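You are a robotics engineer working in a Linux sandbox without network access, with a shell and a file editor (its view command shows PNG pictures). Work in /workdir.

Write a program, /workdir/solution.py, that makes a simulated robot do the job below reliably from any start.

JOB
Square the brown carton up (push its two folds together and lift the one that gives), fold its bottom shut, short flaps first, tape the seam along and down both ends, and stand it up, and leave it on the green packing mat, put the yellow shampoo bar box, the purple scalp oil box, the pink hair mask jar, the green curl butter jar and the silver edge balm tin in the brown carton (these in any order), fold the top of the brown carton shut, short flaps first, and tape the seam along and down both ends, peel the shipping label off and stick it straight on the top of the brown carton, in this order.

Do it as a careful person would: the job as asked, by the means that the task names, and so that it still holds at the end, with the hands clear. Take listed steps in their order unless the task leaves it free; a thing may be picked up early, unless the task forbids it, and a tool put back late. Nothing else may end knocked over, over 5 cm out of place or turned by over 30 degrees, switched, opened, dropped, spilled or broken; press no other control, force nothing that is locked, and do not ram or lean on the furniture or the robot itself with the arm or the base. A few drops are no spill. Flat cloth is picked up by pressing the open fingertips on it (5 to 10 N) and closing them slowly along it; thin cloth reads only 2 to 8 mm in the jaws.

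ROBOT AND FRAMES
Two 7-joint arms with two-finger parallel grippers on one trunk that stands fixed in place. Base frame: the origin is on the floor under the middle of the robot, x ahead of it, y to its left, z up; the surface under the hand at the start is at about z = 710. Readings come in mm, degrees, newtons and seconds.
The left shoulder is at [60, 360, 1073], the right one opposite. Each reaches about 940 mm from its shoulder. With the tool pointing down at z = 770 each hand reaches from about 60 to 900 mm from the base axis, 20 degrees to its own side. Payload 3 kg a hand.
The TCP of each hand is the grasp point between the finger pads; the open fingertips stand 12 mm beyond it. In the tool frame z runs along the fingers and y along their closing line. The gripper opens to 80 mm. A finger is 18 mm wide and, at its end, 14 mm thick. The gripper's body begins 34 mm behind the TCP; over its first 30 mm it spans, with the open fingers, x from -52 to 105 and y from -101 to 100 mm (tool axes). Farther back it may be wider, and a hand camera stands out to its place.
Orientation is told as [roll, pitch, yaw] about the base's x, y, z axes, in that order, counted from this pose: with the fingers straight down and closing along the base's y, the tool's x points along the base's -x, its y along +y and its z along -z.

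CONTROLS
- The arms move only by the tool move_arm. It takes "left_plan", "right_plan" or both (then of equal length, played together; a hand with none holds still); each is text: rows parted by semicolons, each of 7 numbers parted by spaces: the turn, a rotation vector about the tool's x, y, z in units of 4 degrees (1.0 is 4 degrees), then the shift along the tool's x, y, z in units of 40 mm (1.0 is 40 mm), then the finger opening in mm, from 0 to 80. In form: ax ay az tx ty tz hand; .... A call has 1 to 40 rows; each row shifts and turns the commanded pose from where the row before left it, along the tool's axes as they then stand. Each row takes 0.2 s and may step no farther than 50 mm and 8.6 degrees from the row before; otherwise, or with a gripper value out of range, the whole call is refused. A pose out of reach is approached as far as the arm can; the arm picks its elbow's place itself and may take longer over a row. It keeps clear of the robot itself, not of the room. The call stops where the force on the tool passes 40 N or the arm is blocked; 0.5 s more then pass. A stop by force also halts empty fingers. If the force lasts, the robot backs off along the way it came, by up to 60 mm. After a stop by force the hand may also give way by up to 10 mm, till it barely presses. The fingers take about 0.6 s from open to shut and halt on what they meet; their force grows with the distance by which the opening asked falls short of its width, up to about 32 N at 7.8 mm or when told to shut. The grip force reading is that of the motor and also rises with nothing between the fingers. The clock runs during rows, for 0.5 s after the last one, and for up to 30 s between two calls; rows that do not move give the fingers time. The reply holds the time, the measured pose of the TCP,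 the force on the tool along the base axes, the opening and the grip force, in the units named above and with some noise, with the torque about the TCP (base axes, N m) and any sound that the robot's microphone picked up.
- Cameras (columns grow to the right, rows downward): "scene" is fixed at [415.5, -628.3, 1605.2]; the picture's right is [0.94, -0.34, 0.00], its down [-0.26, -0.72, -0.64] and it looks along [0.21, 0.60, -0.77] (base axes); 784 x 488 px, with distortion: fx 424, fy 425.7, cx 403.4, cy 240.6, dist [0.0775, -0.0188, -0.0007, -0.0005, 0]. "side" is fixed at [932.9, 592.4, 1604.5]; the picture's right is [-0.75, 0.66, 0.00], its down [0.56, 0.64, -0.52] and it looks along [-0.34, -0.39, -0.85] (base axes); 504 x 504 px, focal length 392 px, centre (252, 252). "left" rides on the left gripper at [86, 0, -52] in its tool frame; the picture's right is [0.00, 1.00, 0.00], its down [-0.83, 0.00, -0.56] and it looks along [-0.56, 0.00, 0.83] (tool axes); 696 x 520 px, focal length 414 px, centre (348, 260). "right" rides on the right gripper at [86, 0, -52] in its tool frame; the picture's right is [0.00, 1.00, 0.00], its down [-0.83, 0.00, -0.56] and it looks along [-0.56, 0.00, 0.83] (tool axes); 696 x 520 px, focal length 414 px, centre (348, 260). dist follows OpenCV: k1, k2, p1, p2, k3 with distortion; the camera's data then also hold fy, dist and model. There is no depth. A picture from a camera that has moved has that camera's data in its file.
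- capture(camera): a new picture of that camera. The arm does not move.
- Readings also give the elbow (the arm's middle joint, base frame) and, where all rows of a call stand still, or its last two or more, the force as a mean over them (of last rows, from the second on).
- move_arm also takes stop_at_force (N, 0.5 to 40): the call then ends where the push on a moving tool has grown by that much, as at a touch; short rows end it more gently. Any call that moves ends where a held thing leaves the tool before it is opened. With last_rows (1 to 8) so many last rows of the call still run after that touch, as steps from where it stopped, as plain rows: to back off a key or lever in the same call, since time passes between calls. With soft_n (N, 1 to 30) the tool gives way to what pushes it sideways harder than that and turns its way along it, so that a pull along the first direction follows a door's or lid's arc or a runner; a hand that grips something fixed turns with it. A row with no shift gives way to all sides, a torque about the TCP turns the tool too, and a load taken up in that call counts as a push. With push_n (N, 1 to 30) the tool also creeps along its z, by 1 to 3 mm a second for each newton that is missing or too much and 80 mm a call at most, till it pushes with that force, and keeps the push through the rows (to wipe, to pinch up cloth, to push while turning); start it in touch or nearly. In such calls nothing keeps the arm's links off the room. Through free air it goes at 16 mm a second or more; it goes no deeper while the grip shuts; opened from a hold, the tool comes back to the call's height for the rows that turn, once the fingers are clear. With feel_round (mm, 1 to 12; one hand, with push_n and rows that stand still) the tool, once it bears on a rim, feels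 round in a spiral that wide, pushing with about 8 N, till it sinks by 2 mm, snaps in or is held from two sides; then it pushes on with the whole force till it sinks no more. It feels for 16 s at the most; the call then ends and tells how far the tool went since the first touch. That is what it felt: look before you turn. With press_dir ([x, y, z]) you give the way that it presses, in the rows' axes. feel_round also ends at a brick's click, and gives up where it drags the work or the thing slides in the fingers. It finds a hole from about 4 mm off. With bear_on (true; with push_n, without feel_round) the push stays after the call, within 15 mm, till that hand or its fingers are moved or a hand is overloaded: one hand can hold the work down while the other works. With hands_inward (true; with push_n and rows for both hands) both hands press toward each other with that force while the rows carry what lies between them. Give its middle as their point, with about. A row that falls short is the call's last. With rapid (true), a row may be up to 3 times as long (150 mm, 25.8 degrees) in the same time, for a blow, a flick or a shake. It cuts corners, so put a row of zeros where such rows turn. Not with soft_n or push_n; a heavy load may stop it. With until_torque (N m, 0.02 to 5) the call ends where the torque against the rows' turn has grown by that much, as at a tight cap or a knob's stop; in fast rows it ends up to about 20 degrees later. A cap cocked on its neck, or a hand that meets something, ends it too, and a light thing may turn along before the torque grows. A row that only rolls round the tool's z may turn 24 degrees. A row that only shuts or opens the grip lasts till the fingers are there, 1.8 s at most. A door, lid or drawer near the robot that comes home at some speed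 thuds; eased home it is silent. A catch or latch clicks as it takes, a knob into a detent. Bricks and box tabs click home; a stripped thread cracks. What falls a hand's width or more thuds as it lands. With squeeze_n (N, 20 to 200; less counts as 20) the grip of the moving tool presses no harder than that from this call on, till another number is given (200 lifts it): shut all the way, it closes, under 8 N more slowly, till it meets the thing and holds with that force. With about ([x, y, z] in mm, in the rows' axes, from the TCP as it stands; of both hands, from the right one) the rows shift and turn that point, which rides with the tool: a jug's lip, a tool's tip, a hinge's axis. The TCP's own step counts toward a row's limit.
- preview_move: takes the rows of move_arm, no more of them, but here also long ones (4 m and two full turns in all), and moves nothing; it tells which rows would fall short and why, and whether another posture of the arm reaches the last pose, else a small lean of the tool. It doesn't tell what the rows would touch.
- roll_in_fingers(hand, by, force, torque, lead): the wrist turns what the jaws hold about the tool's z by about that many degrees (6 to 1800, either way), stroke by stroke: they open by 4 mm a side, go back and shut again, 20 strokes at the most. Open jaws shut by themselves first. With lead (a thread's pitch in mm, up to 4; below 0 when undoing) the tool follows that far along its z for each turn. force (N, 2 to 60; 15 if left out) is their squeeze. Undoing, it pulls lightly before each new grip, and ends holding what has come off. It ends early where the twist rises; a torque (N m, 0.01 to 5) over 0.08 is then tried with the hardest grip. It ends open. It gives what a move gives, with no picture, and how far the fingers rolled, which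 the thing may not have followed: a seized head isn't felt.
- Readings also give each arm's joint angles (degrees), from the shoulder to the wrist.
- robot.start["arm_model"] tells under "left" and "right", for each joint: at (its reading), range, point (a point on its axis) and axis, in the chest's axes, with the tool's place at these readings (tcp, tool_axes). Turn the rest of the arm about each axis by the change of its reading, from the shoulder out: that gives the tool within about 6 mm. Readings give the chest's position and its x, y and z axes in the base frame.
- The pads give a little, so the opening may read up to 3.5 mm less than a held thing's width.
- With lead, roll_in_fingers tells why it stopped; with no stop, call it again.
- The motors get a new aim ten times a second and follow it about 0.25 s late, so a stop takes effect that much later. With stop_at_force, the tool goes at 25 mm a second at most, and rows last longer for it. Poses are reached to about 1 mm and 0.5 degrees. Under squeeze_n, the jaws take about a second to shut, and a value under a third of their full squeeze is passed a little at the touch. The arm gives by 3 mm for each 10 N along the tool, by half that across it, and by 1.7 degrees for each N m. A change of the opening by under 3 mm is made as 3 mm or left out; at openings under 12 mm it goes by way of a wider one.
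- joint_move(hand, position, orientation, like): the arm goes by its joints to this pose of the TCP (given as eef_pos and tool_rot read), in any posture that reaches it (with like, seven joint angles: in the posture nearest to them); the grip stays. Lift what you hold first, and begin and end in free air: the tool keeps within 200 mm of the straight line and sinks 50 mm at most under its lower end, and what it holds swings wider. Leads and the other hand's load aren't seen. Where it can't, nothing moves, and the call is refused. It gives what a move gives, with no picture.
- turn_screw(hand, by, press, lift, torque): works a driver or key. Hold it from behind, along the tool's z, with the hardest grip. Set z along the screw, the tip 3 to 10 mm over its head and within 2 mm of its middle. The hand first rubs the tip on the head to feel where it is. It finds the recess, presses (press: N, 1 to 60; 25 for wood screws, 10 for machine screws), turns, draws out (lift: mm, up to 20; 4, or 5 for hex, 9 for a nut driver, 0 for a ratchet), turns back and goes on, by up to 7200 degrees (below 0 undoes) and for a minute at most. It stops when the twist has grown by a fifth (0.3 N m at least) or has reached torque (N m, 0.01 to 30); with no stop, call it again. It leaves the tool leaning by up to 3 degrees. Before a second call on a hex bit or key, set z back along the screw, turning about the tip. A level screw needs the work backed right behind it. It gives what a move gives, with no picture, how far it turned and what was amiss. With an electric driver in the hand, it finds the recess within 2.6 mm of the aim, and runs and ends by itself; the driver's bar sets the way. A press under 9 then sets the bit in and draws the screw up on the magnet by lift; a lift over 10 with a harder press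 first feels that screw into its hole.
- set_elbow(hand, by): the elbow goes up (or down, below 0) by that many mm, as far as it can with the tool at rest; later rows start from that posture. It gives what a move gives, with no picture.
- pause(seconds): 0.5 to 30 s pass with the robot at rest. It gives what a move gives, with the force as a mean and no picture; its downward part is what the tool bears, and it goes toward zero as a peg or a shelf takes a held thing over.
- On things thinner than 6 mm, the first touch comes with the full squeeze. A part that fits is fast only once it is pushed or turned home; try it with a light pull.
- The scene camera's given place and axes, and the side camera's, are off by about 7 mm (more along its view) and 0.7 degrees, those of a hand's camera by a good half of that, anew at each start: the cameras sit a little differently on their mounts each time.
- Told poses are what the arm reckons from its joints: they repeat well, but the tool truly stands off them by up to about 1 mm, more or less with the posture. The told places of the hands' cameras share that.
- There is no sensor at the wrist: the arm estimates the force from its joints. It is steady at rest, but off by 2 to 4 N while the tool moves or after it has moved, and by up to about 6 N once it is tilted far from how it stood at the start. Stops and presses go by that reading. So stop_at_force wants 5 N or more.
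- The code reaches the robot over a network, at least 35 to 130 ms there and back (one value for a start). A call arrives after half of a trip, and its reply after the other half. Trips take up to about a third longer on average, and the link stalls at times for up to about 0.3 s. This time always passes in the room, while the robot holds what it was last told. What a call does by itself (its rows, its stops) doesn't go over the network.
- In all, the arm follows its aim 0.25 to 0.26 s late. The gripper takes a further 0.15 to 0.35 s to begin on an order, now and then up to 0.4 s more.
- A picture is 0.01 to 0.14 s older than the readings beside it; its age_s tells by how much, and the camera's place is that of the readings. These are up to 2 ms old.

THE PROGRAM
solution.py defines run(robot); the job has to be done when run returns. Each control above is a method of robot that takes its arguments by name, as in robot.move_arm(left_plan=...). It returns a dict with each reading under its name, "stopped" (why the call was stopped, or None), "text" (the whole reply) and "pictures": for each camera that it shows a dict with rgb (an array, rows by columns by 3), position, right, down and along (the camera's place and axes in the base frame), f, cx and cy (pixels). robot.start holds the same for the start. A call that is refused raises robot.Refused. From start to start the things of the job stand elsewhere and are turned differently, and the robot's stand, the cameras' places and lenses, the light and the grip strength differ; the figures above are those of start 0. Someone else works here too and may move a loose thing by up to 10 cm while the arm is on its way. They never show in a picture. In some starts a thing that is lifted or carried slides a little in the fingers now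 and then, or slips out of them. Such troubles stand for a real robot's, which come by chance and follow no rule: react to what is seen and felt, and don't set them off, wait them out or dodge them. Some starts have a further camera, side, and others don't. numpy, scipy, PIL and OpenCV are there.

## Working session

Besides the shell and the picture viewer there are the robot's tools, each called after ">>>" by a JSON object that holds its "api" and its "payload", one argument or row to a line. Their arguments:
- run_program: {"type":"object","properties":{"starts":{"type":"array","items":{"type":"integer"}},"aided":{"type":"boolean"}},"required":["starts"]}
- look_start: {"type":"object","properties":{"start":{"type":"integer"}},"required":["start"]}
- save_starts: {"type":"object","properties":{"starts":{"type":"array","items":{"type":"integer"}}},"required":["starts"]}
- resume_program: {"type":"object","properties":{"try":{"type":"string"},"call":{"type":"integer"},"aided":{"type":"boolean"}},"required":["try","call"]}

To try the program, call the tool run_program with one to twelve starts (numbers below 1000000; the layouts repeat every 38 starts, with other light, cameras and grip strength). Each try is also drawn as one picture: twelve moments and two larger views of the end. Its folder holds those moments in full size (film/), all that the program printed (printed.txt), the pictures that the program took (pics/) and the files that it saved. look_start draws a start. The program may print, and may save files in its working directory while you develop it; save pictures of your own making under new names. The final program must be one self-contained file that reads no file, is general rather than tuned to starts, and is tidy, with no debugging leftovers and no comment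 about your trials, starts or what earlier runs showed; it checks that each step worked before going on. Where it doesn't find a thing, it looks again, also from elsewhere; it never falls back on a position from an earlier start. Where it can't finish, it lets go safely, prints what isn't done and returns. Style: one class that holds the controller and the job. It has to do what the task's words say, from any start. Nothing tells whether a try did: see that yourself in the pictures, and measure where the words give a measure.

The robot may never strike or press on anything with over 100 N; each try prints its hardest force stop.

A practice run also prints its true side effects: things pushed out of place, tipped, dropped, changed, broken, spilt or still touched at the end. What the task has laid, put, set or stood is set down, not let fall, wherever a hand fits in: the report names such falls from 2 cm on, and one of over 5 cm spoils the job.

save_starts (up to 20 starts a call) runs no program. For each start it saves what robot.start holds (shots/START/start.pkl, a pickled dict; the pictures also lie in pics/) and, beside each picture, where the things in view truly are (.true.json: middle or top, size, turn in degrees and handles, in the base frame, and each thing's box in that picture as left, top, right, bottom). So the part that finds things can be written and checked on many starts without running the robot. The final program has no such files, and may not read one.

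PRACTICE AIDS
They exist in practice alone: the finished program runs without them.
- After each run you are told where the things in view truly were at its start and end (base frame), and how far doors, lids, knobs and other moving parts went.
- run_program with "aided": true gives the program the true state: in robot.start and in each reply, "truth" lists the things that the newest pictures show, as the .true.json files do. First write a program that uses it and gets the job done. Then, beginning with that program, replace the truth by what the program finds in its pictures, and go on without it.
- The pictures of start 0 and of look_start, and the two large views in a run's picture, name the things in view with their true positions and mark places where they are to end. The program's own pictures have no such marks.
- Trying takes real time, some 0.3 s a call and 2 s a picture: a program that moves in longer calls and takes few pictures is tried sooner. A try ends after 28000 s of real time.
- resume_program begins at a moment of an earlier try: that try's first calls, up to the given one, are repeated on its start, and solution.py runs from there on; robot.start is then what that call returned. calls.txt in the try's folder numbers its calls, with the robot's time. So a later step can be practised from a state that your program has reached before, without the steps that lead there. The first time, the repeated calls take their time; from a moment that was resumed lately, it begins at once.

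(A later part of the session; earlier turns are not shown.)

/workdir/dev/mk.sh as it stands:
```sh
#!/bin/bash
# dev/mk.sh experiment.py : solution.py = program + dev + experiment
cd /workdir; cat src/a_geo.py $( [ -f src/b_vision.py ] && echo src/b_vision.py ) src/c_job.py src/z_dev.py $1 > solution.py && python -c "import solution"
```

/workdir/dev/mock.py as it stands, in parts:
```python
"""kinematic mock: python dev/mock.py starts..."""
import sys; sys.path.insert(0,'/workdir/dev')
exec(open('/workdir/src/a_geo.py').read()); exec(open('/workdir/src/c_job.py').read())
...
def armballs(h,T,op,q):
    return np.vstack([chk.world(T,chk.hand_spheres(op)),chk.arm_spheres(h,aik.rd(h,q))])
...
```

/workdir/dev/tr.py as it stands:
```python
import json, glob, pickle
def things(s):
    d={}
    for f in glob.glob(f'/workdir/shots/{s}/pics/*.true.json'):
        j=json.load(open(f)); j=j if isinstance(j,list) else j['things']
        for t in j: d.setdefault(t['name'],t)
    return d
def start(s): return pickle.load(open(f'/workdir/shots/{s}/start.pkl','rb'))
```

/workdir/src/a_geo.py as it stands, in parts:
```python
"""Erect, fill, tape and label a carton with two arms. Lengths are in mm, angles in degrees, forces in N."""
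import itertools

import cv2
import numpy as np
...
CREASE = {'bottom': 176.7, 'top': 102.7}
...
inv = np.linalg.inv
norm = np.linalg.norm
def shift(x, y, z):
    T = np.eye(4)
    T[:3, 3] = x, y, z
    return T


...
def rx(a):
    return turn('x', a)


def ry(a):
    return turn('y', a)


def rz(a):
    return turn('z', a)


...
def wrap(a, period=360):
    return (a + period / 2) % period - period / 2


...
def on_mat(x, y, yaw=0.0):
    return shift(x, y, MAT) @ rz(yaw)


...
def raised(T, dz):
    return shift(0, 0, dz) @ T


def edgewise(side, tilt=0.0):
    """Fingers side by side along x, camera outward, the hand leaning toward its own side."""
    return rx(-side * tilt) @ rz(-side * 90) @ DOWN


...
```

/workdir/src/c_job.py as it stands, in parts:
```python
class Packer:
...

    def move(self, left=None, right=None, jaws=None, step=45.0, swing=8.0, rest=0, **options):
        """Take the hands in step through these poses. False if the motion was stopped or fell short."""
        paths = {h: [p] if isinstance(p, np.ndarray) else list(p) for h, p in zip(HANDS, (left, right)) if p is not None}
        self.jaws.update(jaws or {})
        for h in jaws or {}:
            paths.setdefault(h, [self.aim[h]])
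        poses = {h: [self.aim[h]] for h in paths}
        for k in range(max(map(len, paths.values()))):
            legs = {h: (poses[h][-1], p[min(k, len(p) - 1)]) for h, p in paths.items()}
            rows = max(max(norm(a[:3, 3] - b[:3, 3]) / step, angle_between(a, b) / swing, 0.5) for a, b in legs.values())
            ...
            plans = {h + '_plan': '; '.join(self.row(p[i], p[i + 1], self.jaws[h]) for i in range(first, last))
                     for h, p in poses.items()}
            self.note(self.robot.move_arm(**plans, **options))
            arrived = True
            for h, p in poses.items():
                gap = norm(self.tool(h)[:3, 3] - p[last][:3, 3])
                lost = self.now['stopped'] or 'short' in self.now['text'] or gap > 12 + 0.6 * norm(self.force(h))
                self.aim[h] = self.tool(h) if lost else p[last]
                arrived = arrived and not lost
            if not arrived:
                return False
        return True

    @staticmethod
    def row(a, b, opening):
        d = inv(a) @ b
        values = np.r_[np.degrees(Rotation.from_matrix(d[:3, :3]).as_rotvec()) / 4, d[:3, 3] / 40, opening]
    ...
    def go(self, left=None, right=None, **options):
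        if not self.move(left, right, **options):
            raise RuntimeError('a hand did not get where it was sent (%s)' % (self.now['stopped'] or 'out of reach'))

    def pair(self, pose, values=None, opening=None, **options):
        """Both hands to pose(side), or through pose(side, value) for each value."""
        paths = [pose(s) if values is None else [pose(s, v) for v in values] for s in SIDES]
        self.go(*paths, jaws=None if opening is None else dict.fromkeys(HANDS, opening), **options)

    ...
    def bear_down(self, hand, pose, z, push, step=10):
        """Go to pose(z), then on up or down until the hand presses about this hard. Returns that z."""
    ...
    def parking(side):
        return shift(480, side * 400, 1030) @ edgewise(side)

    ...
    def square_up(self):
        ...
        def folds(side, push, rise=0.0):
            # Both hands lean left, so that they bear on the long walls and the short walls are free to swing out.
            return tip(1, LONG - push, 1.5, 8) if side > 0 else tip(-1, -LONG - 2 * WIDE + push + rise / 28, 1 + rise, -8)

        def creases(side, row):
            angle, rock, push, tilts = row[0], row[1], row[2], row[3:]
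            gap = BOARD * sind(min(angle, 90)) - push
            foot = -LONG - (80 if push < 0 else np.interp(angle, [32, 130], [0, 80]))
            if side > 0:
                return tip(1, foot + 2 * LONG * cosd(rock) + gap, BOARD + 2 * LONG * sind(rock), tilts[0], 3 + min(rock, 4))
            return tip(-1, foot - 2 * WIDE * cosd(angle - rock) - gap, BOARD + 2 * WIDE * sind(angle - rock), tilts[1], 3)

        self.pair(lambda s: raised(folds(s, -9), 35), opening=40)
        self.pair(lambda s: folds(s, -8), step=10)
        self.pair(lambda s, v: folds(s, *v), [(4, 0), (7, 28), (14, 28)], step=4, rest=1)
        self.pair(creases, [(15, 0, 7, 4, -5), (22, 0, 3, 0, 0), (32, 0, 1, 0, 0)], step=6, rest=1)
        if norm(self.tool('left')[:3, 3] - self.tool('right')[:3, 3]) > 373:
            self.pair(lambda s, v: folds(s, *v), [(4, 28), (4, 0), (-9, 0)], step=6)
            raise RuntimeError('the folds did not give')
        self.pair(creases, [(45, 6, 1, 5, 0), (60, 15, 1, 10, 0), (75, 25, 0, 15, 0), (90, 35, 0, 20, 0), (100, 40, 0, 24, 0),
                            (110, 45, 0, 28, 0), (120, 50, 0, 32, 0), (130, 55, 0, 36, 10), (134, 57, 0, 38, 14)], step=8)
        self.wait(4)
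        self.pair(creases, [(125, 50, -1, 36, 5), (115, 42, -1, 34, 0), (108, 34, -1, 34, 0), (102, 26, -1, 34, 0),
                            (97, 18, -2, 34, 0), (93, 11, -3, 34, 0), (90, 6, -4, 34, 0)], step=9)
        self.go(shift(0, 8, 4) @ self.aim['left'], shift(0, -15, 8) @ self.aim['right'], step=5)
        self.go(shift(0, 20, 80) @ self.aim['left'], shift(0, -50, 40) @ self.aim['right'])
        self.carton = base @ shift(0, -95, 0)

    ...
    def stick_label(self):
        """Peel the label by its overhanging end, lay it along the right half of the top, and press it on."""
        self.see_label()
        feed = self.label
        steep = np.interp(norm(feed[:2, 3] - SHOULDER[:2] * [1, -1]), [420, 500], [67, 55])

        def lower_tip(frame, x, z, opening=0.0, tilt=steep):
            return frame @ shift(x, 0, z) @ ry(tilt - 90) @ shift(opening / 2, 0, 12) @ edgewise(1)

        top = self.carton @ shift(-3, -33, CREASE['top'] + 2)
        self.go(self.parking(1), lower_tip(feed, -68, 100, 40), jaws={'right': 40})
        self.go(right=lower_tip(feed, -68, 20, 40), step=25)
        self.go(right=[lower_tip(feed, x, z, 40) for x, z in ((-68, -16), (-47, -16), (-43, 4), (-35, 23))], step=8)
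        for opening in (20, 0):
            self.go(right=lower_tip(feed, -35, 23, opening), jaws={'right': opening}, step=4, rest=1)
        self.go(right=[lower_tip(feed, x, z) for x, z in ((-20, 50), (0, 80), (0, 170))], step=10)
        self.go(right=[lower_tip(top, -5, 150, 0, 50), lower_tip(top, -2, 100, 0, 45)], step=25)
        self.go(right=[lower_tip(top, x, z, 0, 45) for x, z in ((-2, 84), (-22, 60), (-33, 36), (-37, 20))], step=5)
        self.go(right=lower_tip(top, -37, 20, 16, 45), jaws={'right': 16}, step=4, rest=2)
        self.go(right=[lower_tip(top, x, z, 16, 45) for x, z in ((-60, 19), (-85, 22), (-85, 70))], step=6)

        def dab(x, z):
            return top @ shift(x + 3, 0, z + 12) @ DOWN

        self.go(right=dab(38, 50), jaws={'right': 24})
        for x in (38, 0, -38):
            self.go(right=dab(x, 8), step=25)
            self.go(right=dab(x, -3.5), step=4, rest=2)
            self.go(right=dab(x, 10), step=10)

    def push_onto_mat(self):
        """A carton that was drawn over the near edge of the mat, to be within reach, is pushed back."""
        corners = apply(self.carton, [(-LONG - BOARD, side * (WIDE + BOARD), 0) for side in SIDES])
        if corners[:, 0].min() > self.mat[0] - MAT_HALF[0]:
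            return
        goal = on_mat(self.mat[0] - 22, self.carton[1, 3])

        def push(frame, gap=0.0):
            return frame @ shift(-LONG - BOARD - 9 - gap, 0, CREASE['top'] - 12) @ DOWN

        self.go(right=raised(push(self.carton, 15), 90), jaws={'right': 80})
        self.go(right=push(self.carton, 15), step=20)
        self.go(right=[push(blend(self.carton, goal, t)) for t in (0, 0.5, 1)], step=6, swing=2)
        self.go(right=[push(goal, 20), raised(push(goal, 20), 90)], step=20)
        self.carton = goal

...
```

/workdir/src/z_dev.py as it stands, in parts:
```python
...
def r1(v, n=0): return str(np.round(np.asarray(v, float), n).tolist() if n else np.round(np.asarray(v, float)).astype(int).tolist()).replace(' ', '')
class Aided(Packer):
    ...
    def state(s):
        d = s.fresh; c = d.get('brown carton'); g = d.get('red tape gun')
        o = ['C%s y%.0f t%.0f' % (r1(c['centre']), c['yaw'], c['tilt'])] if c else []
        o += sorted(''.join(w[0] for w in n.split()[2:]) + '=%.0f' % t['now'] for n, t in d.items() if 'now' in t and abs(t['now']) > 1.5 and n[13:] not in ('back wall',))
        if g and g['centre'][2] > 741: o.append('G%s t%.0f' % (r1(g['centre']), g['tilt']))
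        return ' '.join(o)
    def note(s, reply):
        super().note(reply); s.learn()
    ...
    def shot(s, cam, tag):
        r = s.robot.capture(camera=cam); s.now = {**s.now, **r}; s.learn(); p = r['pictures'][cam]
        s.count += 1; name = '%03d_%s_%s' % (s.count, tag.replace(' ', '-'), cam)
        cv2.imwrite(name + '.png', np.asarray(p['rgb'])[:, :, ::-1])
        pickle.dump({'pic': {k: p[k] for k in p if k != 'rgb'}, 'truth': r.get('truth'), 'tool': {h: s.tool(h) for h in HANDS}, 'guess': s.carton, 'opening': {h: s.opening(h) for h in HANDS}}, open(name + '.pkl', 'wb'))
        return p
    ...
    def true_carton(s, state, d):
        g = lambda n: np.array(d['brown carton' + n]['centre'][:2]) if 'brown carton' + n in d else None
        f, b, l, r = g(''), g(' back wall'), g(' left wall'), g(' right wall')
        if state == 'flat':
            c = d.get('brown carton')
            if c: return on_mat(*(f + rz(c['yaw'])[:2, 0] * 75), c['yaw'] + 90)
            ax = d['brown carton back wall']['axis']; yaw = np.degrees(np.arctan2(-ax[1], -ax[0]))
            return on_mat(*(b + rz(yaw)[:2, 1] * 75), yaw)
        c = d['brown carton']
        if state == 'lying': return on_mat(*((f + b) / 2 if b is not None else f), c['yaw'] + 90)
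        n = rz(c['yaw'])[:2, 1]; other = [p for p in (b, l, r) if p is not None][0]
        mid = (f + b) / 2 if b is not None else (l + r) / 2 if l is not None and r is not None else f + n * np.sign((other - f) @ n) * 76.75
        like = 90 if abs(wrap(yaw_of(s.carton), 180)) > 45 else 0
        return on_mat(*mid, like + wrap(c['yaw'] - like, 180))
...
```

View /workdir/v/a.png

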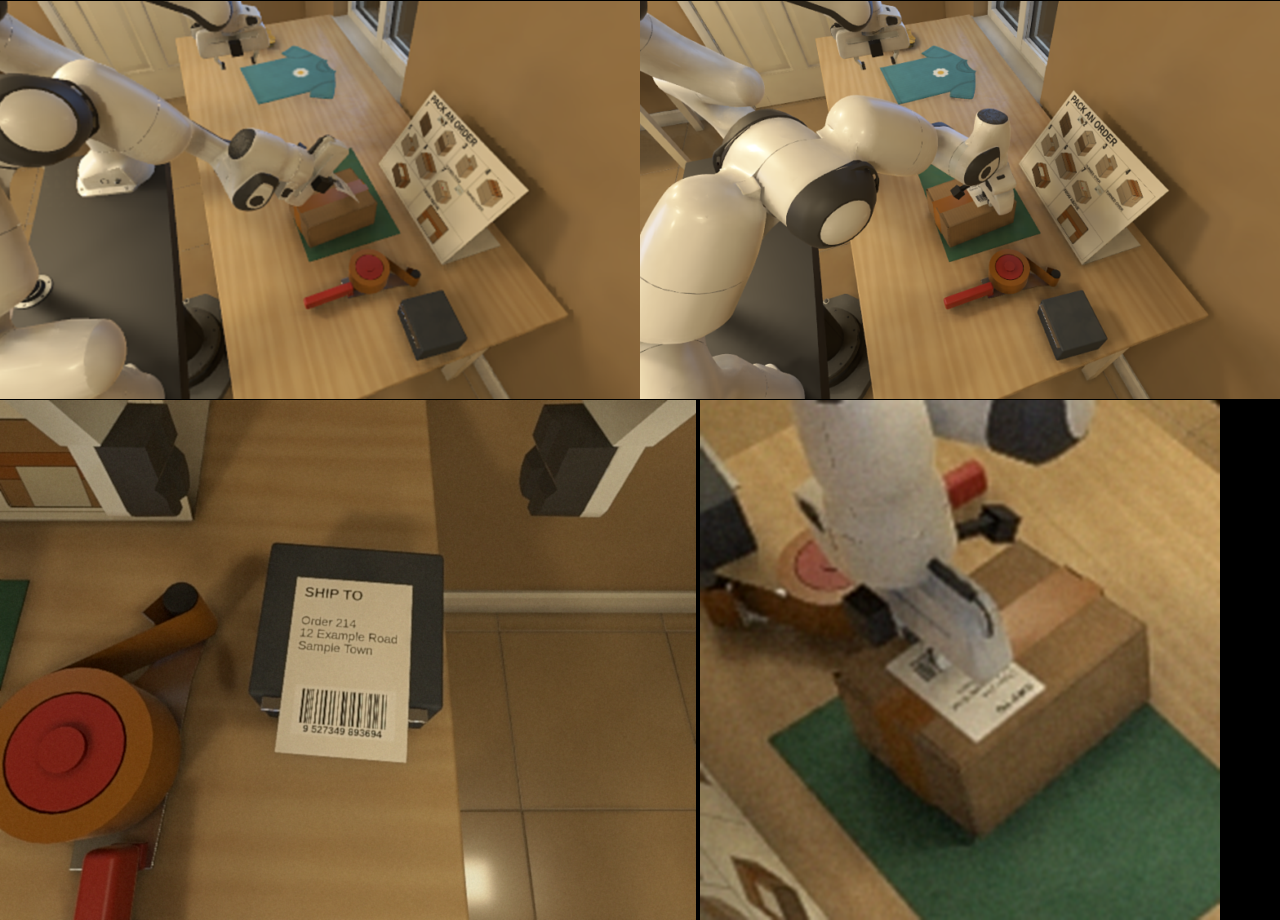

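```bash
cd /workdir && python - <<'E'
p='src/c_job.py'; s=open(p).read()
def rep(a,b,n=1):
    global s
    assert s.count(a)==n,(a,s.count(a)); s=s.replace(a,b)
rep("swing=8.0, rest=0, **options):\n","swing=8.0, rest=0, jolts=2, **options):\n")
rep('''                arrived = arrived and not lost
            if not arrived:
''','''                arrived = arrived and not lost
            jolt = re.search(r'row (\\d+).*passed its limit', self.now['stopped'] or '')
            if jolt and jolts and step <= 12:
                # Meeting something hard stops even a slow move that is meant to touch it: go on at half the speed.
                remainder = {h: p[first + max(int(jolt.group(1)) - 1, 1):] for h, p in poses.items()}
                return self.move(**remainder, step=step / 2, swing=swing / 2, jolts=jolts - 1, **options)
            if not arrived:
''')
rep("np.interp(angle, [32, 130], [0, 80])","np.interp(angle, [32, 130], [0, 108])")
rep("(80 if push < 0 else","(108 if push < 0 else")
rep("self.carton = base @ shift(0, -95, 0)","self.carton = base @ shift(0, -123, 0)")
rep("self.pair(lambda s, v: folds(s, *v), [(4, 0), (7, 28), (14, 28)], step=4, rest=1)","self.pair(lambda s: folds(s, 4), step=2)\n        self.pair(lambda s, v: folds(s, *v), [(7, 28), (14, 28)], step=4, rest=1)")
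open(p,'w').write(s)
p='src/a_geo.py'; s=open(p).read()
rep("import itertools\n","import itertools\nimport re\n")
open(p,'w').write(s)
p='src/z_dev.py'; s=open(p).read()
rep("        c = d['brown carton']\n","        if state == 'lying' and 'brown carton' not in d:\n            ax = d['brown carton back wall']['axis']; return on_mat(*b, wrap(np.degrees(np.arctan2(-ax[1], -ax[0])), 180))\n        c = d['brown carton']\n")
rep("        return ' '.join(o)\n","        g = d.get('shipping label')\n        if g and abs(g['centre'][2] - 785) > 1: o.append('LAB%s y%.0f t%.0f' % (r1(g['centre']), g['yaw'], g['tilt']))\n        return ' '.join(o)\n")
open(p,'w').write(s)
E
cat > dev/e47.py <<'E'
def run(robot):
    s = Aided(robot); s.mat = np.array([660, 55.]); s.jaws['right'] = 0
    s.carton = on_mat(628, -17, 5)
    def lower_tip(frame, x, z, opening=0.0, tilt=55):
        return frame @ shift(x, 0, z) @ ry(tilt - 90) @ shift(opening / 2, 0, 12) @ edgewise(1)
    top = s.carton @ shift(-3, -33, CREASE['top'] + 2)
    s.go(shift(610, 150, 880) @ edgewise(1, 45))
    s.go(right=[lower_tip(top, -5, 150, 0, 50), lower_tip(top, -2, 100, 0, 45)], step=25); s.shot('left', 'a')
    for x, z in ((-2, 84), (-22, 60), (-33, 36), (-37, 20)):
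        s.go(right=lower_tip(top, x, z, 0, 45), step=5); s.shot('left', 'b')
    s.go(right=lower_tip(top, -37, 20, 16, 45), jaws={'right': 16}, step=4, rest=2); s.shot('left', 'c')
    for x, z in ((-60, 19), (-85, 22), (-85, 70)):
        s.go(right=lower_tip(top, x, z, 16, 45), step=6); s.shot('left', 'd')
E
dev/mk.sh dev/e47.py; cat dev/e42.py | head -40
```

```text
class X(Base, Dbg): pass
def run(robot):
    b = X(robot); b.showlabel = 1
    b.jaws = {'left': 80, 'right': 44}
    F = shift(706, -417, 785) @ rz(-5)
    C = shift(611, 44.5, 820.5) @ rz(1) @ shift(0, -34, 0)
    def low(F, x, z, w, t=55): return F @ shift(x, 0, z) @ ry(t - 90) @ shift(w / 2, 0, 12) @ rz(-90) @ DOWN
    def lab(): 
        t = b.thing('shipping label'); print('     L', t and (t['centre'], t['yaw'], t['tilt'], t['foot_top_z']))
    b.move(b.eye([600, 300, 900], [600, 0, 830], -90), low(F, -66, 100, 40), jaws={'right': 40}); b.st('over', q=True)
    b.move(right=[low(F, -66, -16, 40), low(F, -47, -16, 40), low(F, -43, 4, 40), low(F, -35, 22, 40)], step=8); b.st('raised', ['right'])
    for w in (20, 0):
        b.move(right=low(F, -35, 22, w), step=4, jaws={'right': w})
    b.move(jaws={'right': 0}, rest=2); b.st('shut', ['right'])
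    b.move(right=[low(F, x, z, 0) for x, z in ((-20, 50), (0, 80), (0, 170))], step=10); b.st('peel', ['right']); b.snap('right', 'r0'); lab()
    b.move(right=[low(C, -10, 135, 0, 50), low(C, -10, 100, 0, 38)], step=25); b.st('over', ['right'], q=True); b.snap('left', 'a0'); b.snap('right', 'r1'); lab()
    for k, (x, z) in enumerate(((-10, 72), (-25, 52), (-35, 30), (-39, 15))):
        b.move(right=low(C, x, z, 0, 38), step=5); b.st('lay', ['right'], q=True); b.snap('left', 'a%d' % (1 + k)); lab()
    b.move(right=low(C, -39, 15, 16, 38), jaws={'right': 16}, step=4, rest=2); b.snap('left', 'a5'); lab()
    b.move(right=low(C, -60, 15, 16, 38), step=4); b.st('out', ['right']); b.snap('left', 'a6'); lab()
    b.move(right=low(C, -90, 18, 16, 38), step=4); b.st('out', ['right']); b.snap('left', 'a7'); lab()
```

>>> {"api": "resume_program", "payload": {
  "try": "062_start0",
  "call": 355,
  "aided": true
}}

```text
start 0: the program ran to its end; ended at 705 s after 19 calls; force stops 0; side effects: none; picture: runs/063_start0/film.png
truly, at the start (base frame, mm): brown carton middle [675.0, 123.0, 714.0], turned -85.0 degrees; green packing mat top [660.0, 55.0, 712.0], turned -90.0 degrees; yellow shampoo bar box middle [687.0, 489.0, 725.0], turned -23.0 degrees; brown carton inside top [631.0, 119.0, 790.0], turned -85.0 degrees; purple scalp oil box middle [729.0, 384.0, 727.0], turned -65.0 degrees; pink hair mask jar middle [592.0, 341.0, 731.0], turned 34.0 degrees; green curl butter jar middle [403.0, 332.0, 731.0], turned 111.0 degrees; silver edge balm tin middle [920.0, 211.0, 724.0], turned 70.0 degrees; shipping label middle [706.0, -417.0, 785.0], turned -95.0 degrees; brown carton back bottom flap middle [600.0, -34.0, 723.0], turned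 to 0.0 degrees (shut 90.0, open 0.0); brown carton right bottom flap middle [607.0, -64.0, 716.0], turned to -0.0 degrees (shut 90.0, open 0.0); brown carton back wall middle [689.0, -26.0, 723.0], turned to 178.0 degrees (shut 90.0, open 0.0); brown carton front bottom flap middle [586.0, 115.0, 714.0], turned to 0.0 degrees (shut 90.0, open 0.0); brown carton right wall middle [692.0, -56.0, 716.0], turned to 2.0 degrees (shut 90.0, open 0.0); brown carton left bottom flap middle [588.0, 146.0, 720.0], turned to 0.0 degrees (shut 90.0, open 0.0); red tape gun middle [620.0, -250.0, 739.0], turned 0.0 degrees
truly, at the end (base frame, mm): brown carton middle [634.0, -95.0, 764.0], turned -176.0 degrees; green packing mat top [660.0, 55.0, 712.0], turned -90.0 degrees; yellow shampoo bar box middle [557.0, -16.0, 734.0], turned 93.0 degrees; brown carton inside top [629.0, -19.0, 720.0], turned -176.0 degrees; purple scalp oil box middle [635.0, -11.0, 774.0], turned 92.0 degrees; pink hair mask jar middle [631.0, -12.0, 736.0], turned 127.0 degrees; green curl butter jar middle [565.0, -16.0, 770.0], turned -155.0 degrees; silver edge balm tin middle [689.0, -8.0, 733.0], turned 55.0 degrees; shipping label middle [631.0, -50.0, 817.0], turned -86.0 degrees; brown carton right top flap middle [557.0, -22.0, 811.0], turned to 89.9 degrees (shut 90.0, open 0.0); brown carton front top flap middle [632.0, -57.0, 815.0], turned to 90.2 degrees (shut 90.0, open 0.0); brown carton back top flap middle [620.0, 20.0, 815.0], turned to 90.2 degrees (shut 90.0, open 0.0); brown carton right wall middle [519.0, -26.0, 764.0], turned to 87.4 degrees (shut 90.0, open 0.0); brown carton back wall middle [618.0, 58.0, 764.0], turned to 92.6 degrees (shut 90.0, open 0.0); brown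 carton left top flap middle [695.0, -16.0, 811.0], turned to 89.9 degrees (shut 90.0, open 0.0); brown carton front bottom flap middle [632.0, -57.0, 714.0], turned to 90.0 degrees (shut 90.0, open 0.0)
truly, parts that move: brown carton back bottom flap turns from 90 (shut) to 0 (open) degrees: 0 at the start, -2.3 to 90.3 on the way, 90 at the end; brown carton right bottom flap turns from 90 (shut) to 0 (open) degrees: -0 at the start, -0 to 154.6 on the way, 89.7 at the end; brown carton back wall turns from 90 (shut) to 0 (open) degrees: 178 at the start, 45 to 178 on the way, 92.6 at the end; brown carton front bottom flap turns from 90 (shut) to 0 (open) degrees: 0 at the start, -1.4 to 90.3 on the way, 90 at the end; brown carton right wall turns from 90 (shut) to 0 (open) degrees: 2 at the start, 2 to 135 on the way, 87.4 at the end; brown carton left bottom flap turns from 90 (shut) to 0 (open) degrees: 0 at the start, 0 to 153.9 on the way, 89.7 at the end; brown carton left wall turns from 90 (shut) to 0 (open) degrees: 2 at the start, 2 to 135 on the way, 87.4 at the end; brown carton left top flap turns from 90 (shut) to 0 (open) degrees: 0 at the start, -140.2 to 130.6 on the way, 89.9 at the end
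```

```bash
cd /workdir && sed 's/  */ /g; s/ \[[^|]*| / /; s/C\[.*LAB/LAB/' runs/063_start0/log.txt | cut -c1-110; python - <<'E'
from PIL import Image
import glob
fs=sorted(glob.glob('runs/063_start0/0*_left.png')); W=Image.new('RGB',(3*420,3*280))
for i,f in enumerate(fs): W.paste(Image.open(f).crop((138,60,558,340)),((i%3)*420,(i//3)*280))
W.save('v/a.png')
E
```

```text
 686 run:953 [698,-415,965] F[0,1,-1] M-0.16 o0.3 LAB[727,-418,914] y-95 t63 
 690 run:954 [619,-50,925] F[0,0,-1] M-0.31 o0.3 LAB[655,-47,879] y-85 t56 
 692 run:956 [620,-51,910] F[1,-2,0] M-0.12 o0.3 LAB[656,-47,863] y-85 t55 
 694 run:956 [600,-53,886] F[-1,-2,-2] M-0.31 o0.3 LAB[647,-48,851] y-85 t37 
 696 run:956 [589,-53,862] F[-2,0,-2] M-0.34 o0.3 LAB[641,-48,839] y-85 t22 
 698 run:956 [585,-54,846] F[0,1,-1] M-0.19 o0.3 LAB[638,-49,831] y-85 t2 
 699 run:957 [591,-53,852] F[-1,0,-1] M-0.33 o16.2 LAB[638,-49,831] y-85 t0 
 701 run:959 [568,-55,851] F[0,-1,0] M-0.05 o16.2 LAB[631,-50,817] y-86 t0 
 703 run:959 [543,-57,854] F[-1,0,1] M-0.08 o16.2 LAB[631,-50,817] y-86 t0 
 705 run:959 [543,-57,901] F[0,-1,-2] M-0.34 o16.2 LAB[631,-50,817] y-86 t0 
```

View /workdir/v/a.png

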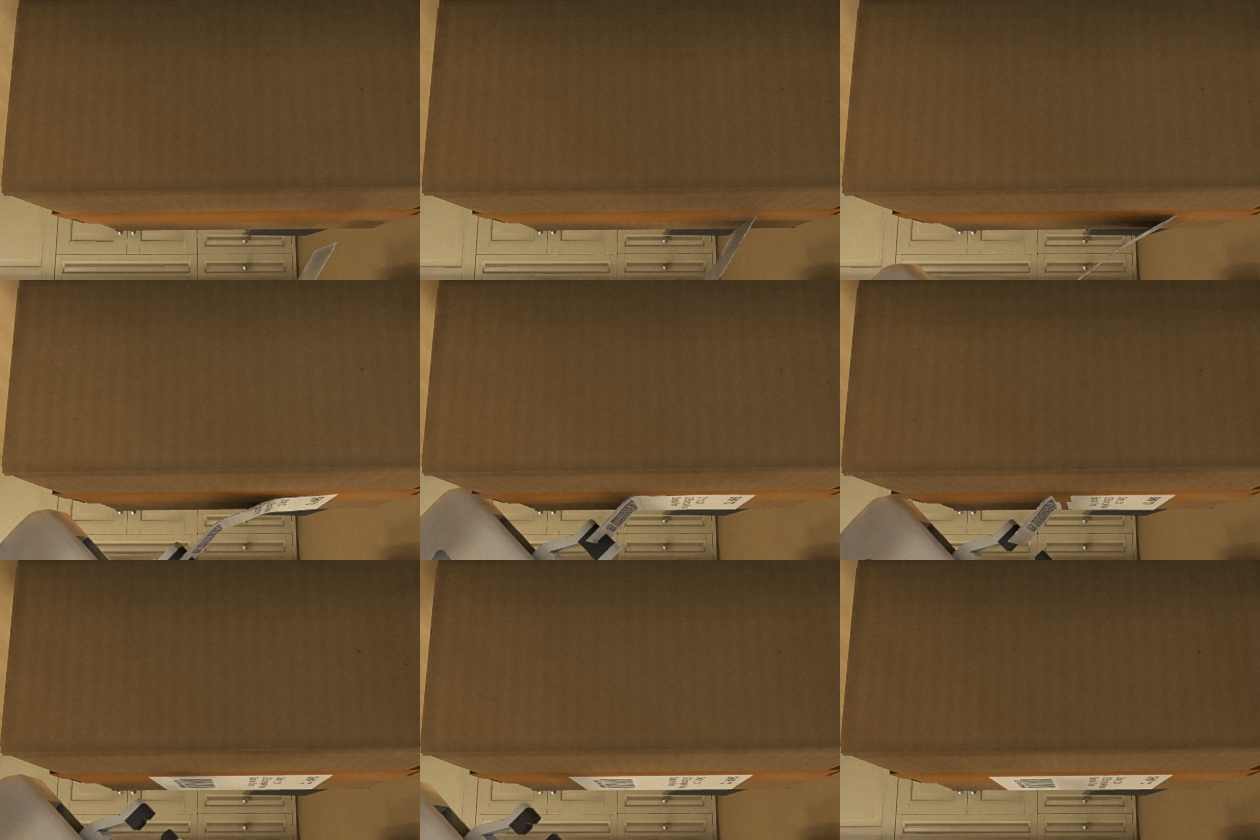

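```bash
cd /workdir && python - <<'E'
p='src/c_job.py'; s=open(p).read()
a=s.index("        top = self.carton @ shift(-3, -33"); b=s.index("    def push_onto_mat")
s=s[:a]+'''        top = self.carton @ shift(-3, -33, CREASE['top'] + 2)

        def dab(x, z):
            return top @ shift(x + 3, 0, z) @ rz(-15) @ rx(-30) @ shift(0, 9, 12) @ edgewise(1)

        self.go(self.parking(1), lower_tip(feed, -68, 100, 40), jaws={'left': 8, 'right': 40})
        self.go(right=lower_tip(feed, -68, 20, 40), step=25)
        self.go(right=[lower_tip(feed, x, z, 40) for x, z in ((-68, -16), (-47, -16), (-43, 4), (-35, 23))], step=8)
        for opening in (20, 0):
            self.go(right=lower_tip(feed, -35, 23, opening), jaws={'right': opening}, step=4, rest=1)
        self.go(right=[lower_tip(feed, x, z) for x, z in ((-20, 50), (0, 80), (0, 170))], step=10)
        self.go(right=[lower_tip(top, -5, 150, 0, 50), lower_tip(top, -2, 100, 0, 45)], step=25)
        self.go(right=[lower_tip(top, x, z, 0, 45) for x, z in ((-2, 84), (-22, 60), (-33, 36), (-37, 20))], step=5)
        # The glue holds on to the lower finger, so the other hand keeps the label down while that finger draws out.
        self.go([shift(30, 150, 40) @ dab(40, 20), dab(40, 20), dab(40, 6)], step=30)
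        self.bear_down('left', lambda z: dab(40, z), -2, 9, step=2)
        self.go(right=lower_tip(top, -37, 20, 16, 45), jaws={'right': 16}, step=4, rest=2)
        self.go(right=[lower_tip(top, x, z, 16, 45) for x, z in ((-60, 19), (-85, 22), (-85, 70))], step=6)
        self.go(right=shift(0, -250, 130) @ self.aim['right'])
        for x in (0, -38):
            self.go([raised(self.aim['left'], 14), dab(x, 12), dab(x, 5)], step=20)
            self.bear_down('left', lambda z: dab(x, z), -2, 9, step=2)
        self.go([dab(-38, 30), shift(0, 150, 130) @ dab(0, 30)])

'''+s[b:]
open(p,'w').write(s)
E
python dev/mock.py 0 1 4 8 7 19 21 | cut -c1-150; grep -n "" src/c_job.py | sed -n '618,634p' | cut -c1-100
```

```text
restage silver tin [-115.  172.] -89.99999999999999 (np.float64(17.51432987741066), np.int64(75), 13.0, 0)
t 596.7999999999997
LR fold_longs:317 0(5) 1(5) 4(5) 8(5) 7(5) 19(5) 21(5)
LR fold_longs:327 0(5) 1(5) 4(5) 8(5) 7(5) 19(5) 21(5)
r stick_label:626 JUMP 1(0)
LR stick_label:631 1(9)
LR stick_label:632 1(-7)
r tape_seam:419 4(2) 21(2)
r tape_seam:419 JUMP 4(0) 19(0) 21(0)
r stick_label:622 JUMP 8(0)
r see_carton:53 JUMP 8(0)
r stick_label:632 JUMP 7(0)
r stick_label:633 JUMP 21(0)
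618:            return top @ shift(x + 3, 0, z) @ rz(-15) @ rx(-30) @ shift(0, 9, 12) @ edgewise(1)
619:
620:        self.go(self.parking(1), lower_tip(feed, -68, 100, 40), jaws={'left': 8, 'right': 40})
621:        self.go(right=lower_tip(feed, -68, 20, 40), step=25)
622:        self.go(right=[lower_tip(feed, x, z, 40) for x, z in ((-68, -16), (-47, -16), (-43, 4), 
623:        for opening in (20, 0):
624:            self.go(right=lower_tip(feed, -35, 23, opening), jaws={'right': opening}, step=4, re
625:        self.go(right=[lower_tip(feed, x, z) for x, z in ((-20, 50), (0, 80), (0, 170))], step=1
626:        self.go(right=[lower_tip(top, -5, 150, 0, 50), lower_tip(top, -2, 100, 0, 45)], step=25)
627:        self.go(right=[lower_tip(top, x, z, 0, 45) for x, z in ((-2, 84), (-22, 60), (-33, 36), 
628:        # The glue holds on to the lower finger, so the other hand keeps the label down while th
629:        self.go([shift(30, 150, 40) @ dab(40, 20), dab(40, 20), dab(40, 6)], step=30)
630:        self.bear_down('left', lambda z: dab(40, z), -2, 9, step=2)
631:        self.go(right=lower_tip(top, -37, 20, 16, 45), jaws={'right': 16}, step=4, rest=2)
632:        self.go(right=[lower_tip(top, x, z, 16, 45) for x, z in ((-60, 19), (-85, 22), (-85, 70)
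633:        self.go(right=shift(0, -250, 130) @ self.aim['right'])
634:        for x in (0, -38):
```

```bash
cd /workdir && python - <<'E'
p='src/c_job.py'; s=open(p).read()
def rep(a,b,n=1):
    global s
    assert s.count(a)==n,(a,s.count(a)); s=s.replace(a,b)
rep("((-60, 19), (-85, 22), (-85, 70))], step=6)\n        self.go(right=shift(0, -250, 130) @ self.aim['right'])","((-55, 19), (-70, 21))], step=6)\n        self.go(right=[top @ shift(0, y, z) @ inv(top) @ self.aim['right'] for y, z in ((-60, 25), (-200, 170))])")
rep("@ rz(-15) @ rx(-30)","@ rz(-15) @ rx(-22)")
open(p,'w').write(s)
E
python dev/mock.py 1 7 8 11 20 23 4| cut -c1-150
```

```text
restage pink jar [  3. 292.] -119.99999999999999 (np.float64(20.0), np.int64(0), 13.0, 0)
restage purple box [-128.  299.] 0.0 (np.float64(20.0), np.float64(0.0), 13.0, 0)
t 610.3999999999997
r stick_label:626 JUMP 1(0) 11(0)
LR fold_longs:317 1(5) 7(5) 8(5) 11(5) 20(5) 23(5) 4(5)
LR fold_longs:327 1(5) 7(5) 8(5) 11(5) 20(5) 23(5) 4(5)
LR bear_down:96<stick_label 1(8)
LR stick_label:631 1(3)
LR stick_label:632 1(4)
r stick_label:633 JUMP 7(0) 20(0) 23(0)
r stick_label:622 JUMP 8(0)
r see_carton:53 8(3)
r see_carton:53 JUMP 8(0)
r tape_seam:419 4(2)
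r tape_seam:419 JUMP 4(0)
```

```bash
cd /workdir && cat > dev/t2.py <<'E'
import sys; sys.path.insert(0,'/workdir/dev')
from mock import *
def lower_tip(frame, x, z, opening=0.0, tilt=55): return frame @ shift(x, 0, z) @ ry(tilt - 90) @ shift(opening / 2, 0, 12) @ edgewise(1)
def balls(h,T,op):
    A,mg=aik.aik(h,T,4); kk=(np.abs(A[:,0])<110)&(np.abs(A[:,2])<110); A,mg=A[kk],mg[kk]
    if not len(A): return None,-1
    i=(np.minimum(mg,15)-0.1*np.abs(A[:,2])-0.05*np.abs(A[:,4])).argmax()
    return armballs(h,T,op,A[i]),mg.max()
for yaw in (-15,-30,-45):
  for tilt in (15,22,30):
    o=[]
    for c in ((690,75,-20),(677,25,-13),(600,-100,0),(600,75,-8),(640,-25,0)):
        top=on_mat(*c)@shift(-3,-33,104.7)
        L,ml=balls('left',top@shift(43,0,0)@rz(yaw)@rx(-tilt)@shift(0,9,12)@edgewise(1),8); R,mr=balls('right',lower_tip(top,-37,20,16,45),16)
        d=norm(L[:,None,:3]-R[None,:,:3],axis=2)-L[:,None,3]-R[None,:,3]; i,j=np.unravel_index(d.argmin(),d.shape)
        o.append('%.0f(%d/%d,%d/%d m%.0f,%.0f)'%(d.min(),i,len(L),j,len(R),ml,mr))
    print(yaw,tilt,*o)
E
python dev/t2.py; grep -n "def hand_spheres" -A12 dev/chk.py
```

```text
-15 15 -1(38/43,34/43 m46,56) 12(35/43,26/43 m45,59) 15(8/43,21/43 m47,38) 8(35/43,26/43 m61,58) 15(8/43,21/43 m48,52)
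-15 22 5(39/43,34/43 m44,56) 22(6/43,5/43 m43,59) 22(6/43,5/43 m47,38) 19(35/43,26/43 m60,58) 22(6/43,5/43 m48,52)
-15 30 10(39/43,34/43 m39,56) 26(8/43,28/43 m41,59) 26(8/43,28/43 m47,38) 26(8/43,28/43 m59,58) 26(8/43,28/43 m48,52)
-30 15 -4(39/43,34/43 m40,56) 19(35/43,26/43 m38,59) 27(31/43,24/43 m44,38) 15(35/43,26/43 m59,58) 27(31/43,24/43 m46,52)
-30 22 3(39/43,34/43 m33,56) 34(35/43,26/43 m33,59) 39(7/43,28/43 m43,38) 31(35/43,26/43 m57,58) 39(7/43,28/43 m45,52)
-30 30 2(39/43,34/43 m23,56) 43(7/43,28/43 m26,59) 43(7/43,28/43 m42,38) 43(7/43,28/43 m55,58) 43(7/43,28/43 m43,52)
-45 15 -11(39/43,34/43 m32,56) 24(35/43,26/43 m29,59) 33(31/43,24/43 m37,38) 21(35/43,26/43 m57,58) 33(31/43,24/43 m40,52)
-45 22 -11(39/43,34/43 m19,56) 23(39/43,34/43 m17,59) 42(27/43,24/43 m34,38) 39(35/43,26/43 m54,58) 42(27/43,24/43 m36,52)
5:def hand_spheres(op):
6-    S=[]
7-    for s in (-1,1):
8-        for z,r,o in ((5,8,7),(-8,9,8),(-22,11,12)): S.append((0,s*(op/2+o),z,r))
9-    for y in np.linspace(-81,81,7):
10-        for z in (-54,-74,-94): S.append((0,y,z,22))
11-    S+=[(-38,0,-63,17),(93,0,-66,21),(62,0,-82,10),(40,0,-95,10),(0,0,-130,46),(0,0,-160,46)]
12-    return np.array(S,float)
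13-def world(T,S): return np.c_[S[:,:3]@T[:3,:3].T+T[:3,3],S[:,3]]
14-def arm_spheres(h,q):
15-    T,P,A=ARM[h].fk(q)
16-    w=T[:3,3]-207*T[:3,2]
17-    pts=[(w,50),(w-35*T[:3,2],48),(P[5],58),((P[5]+w)/2,52)]Traceback (most recent call last):
  File "/workdir/dev/t2.py", line 15, in <module>
    d=norm(L[:,None,:3]-R[None,:,:3],axis=2)-L[:,None,3]-R[None,:,3]; i,j=np.unravel_index(d.argmin(),d.shape)
           ~^^^^^^^^^^^
TypeError: 'NoneType' object is not subscriptable
```

```bash
cd /workdir && sed -i 's/@ rz(-15) @ rx(-22)/@ rz(-15) @ rx(-30)/' src/c_job.py && dev/mk.sh
```

```text
(no output)
```

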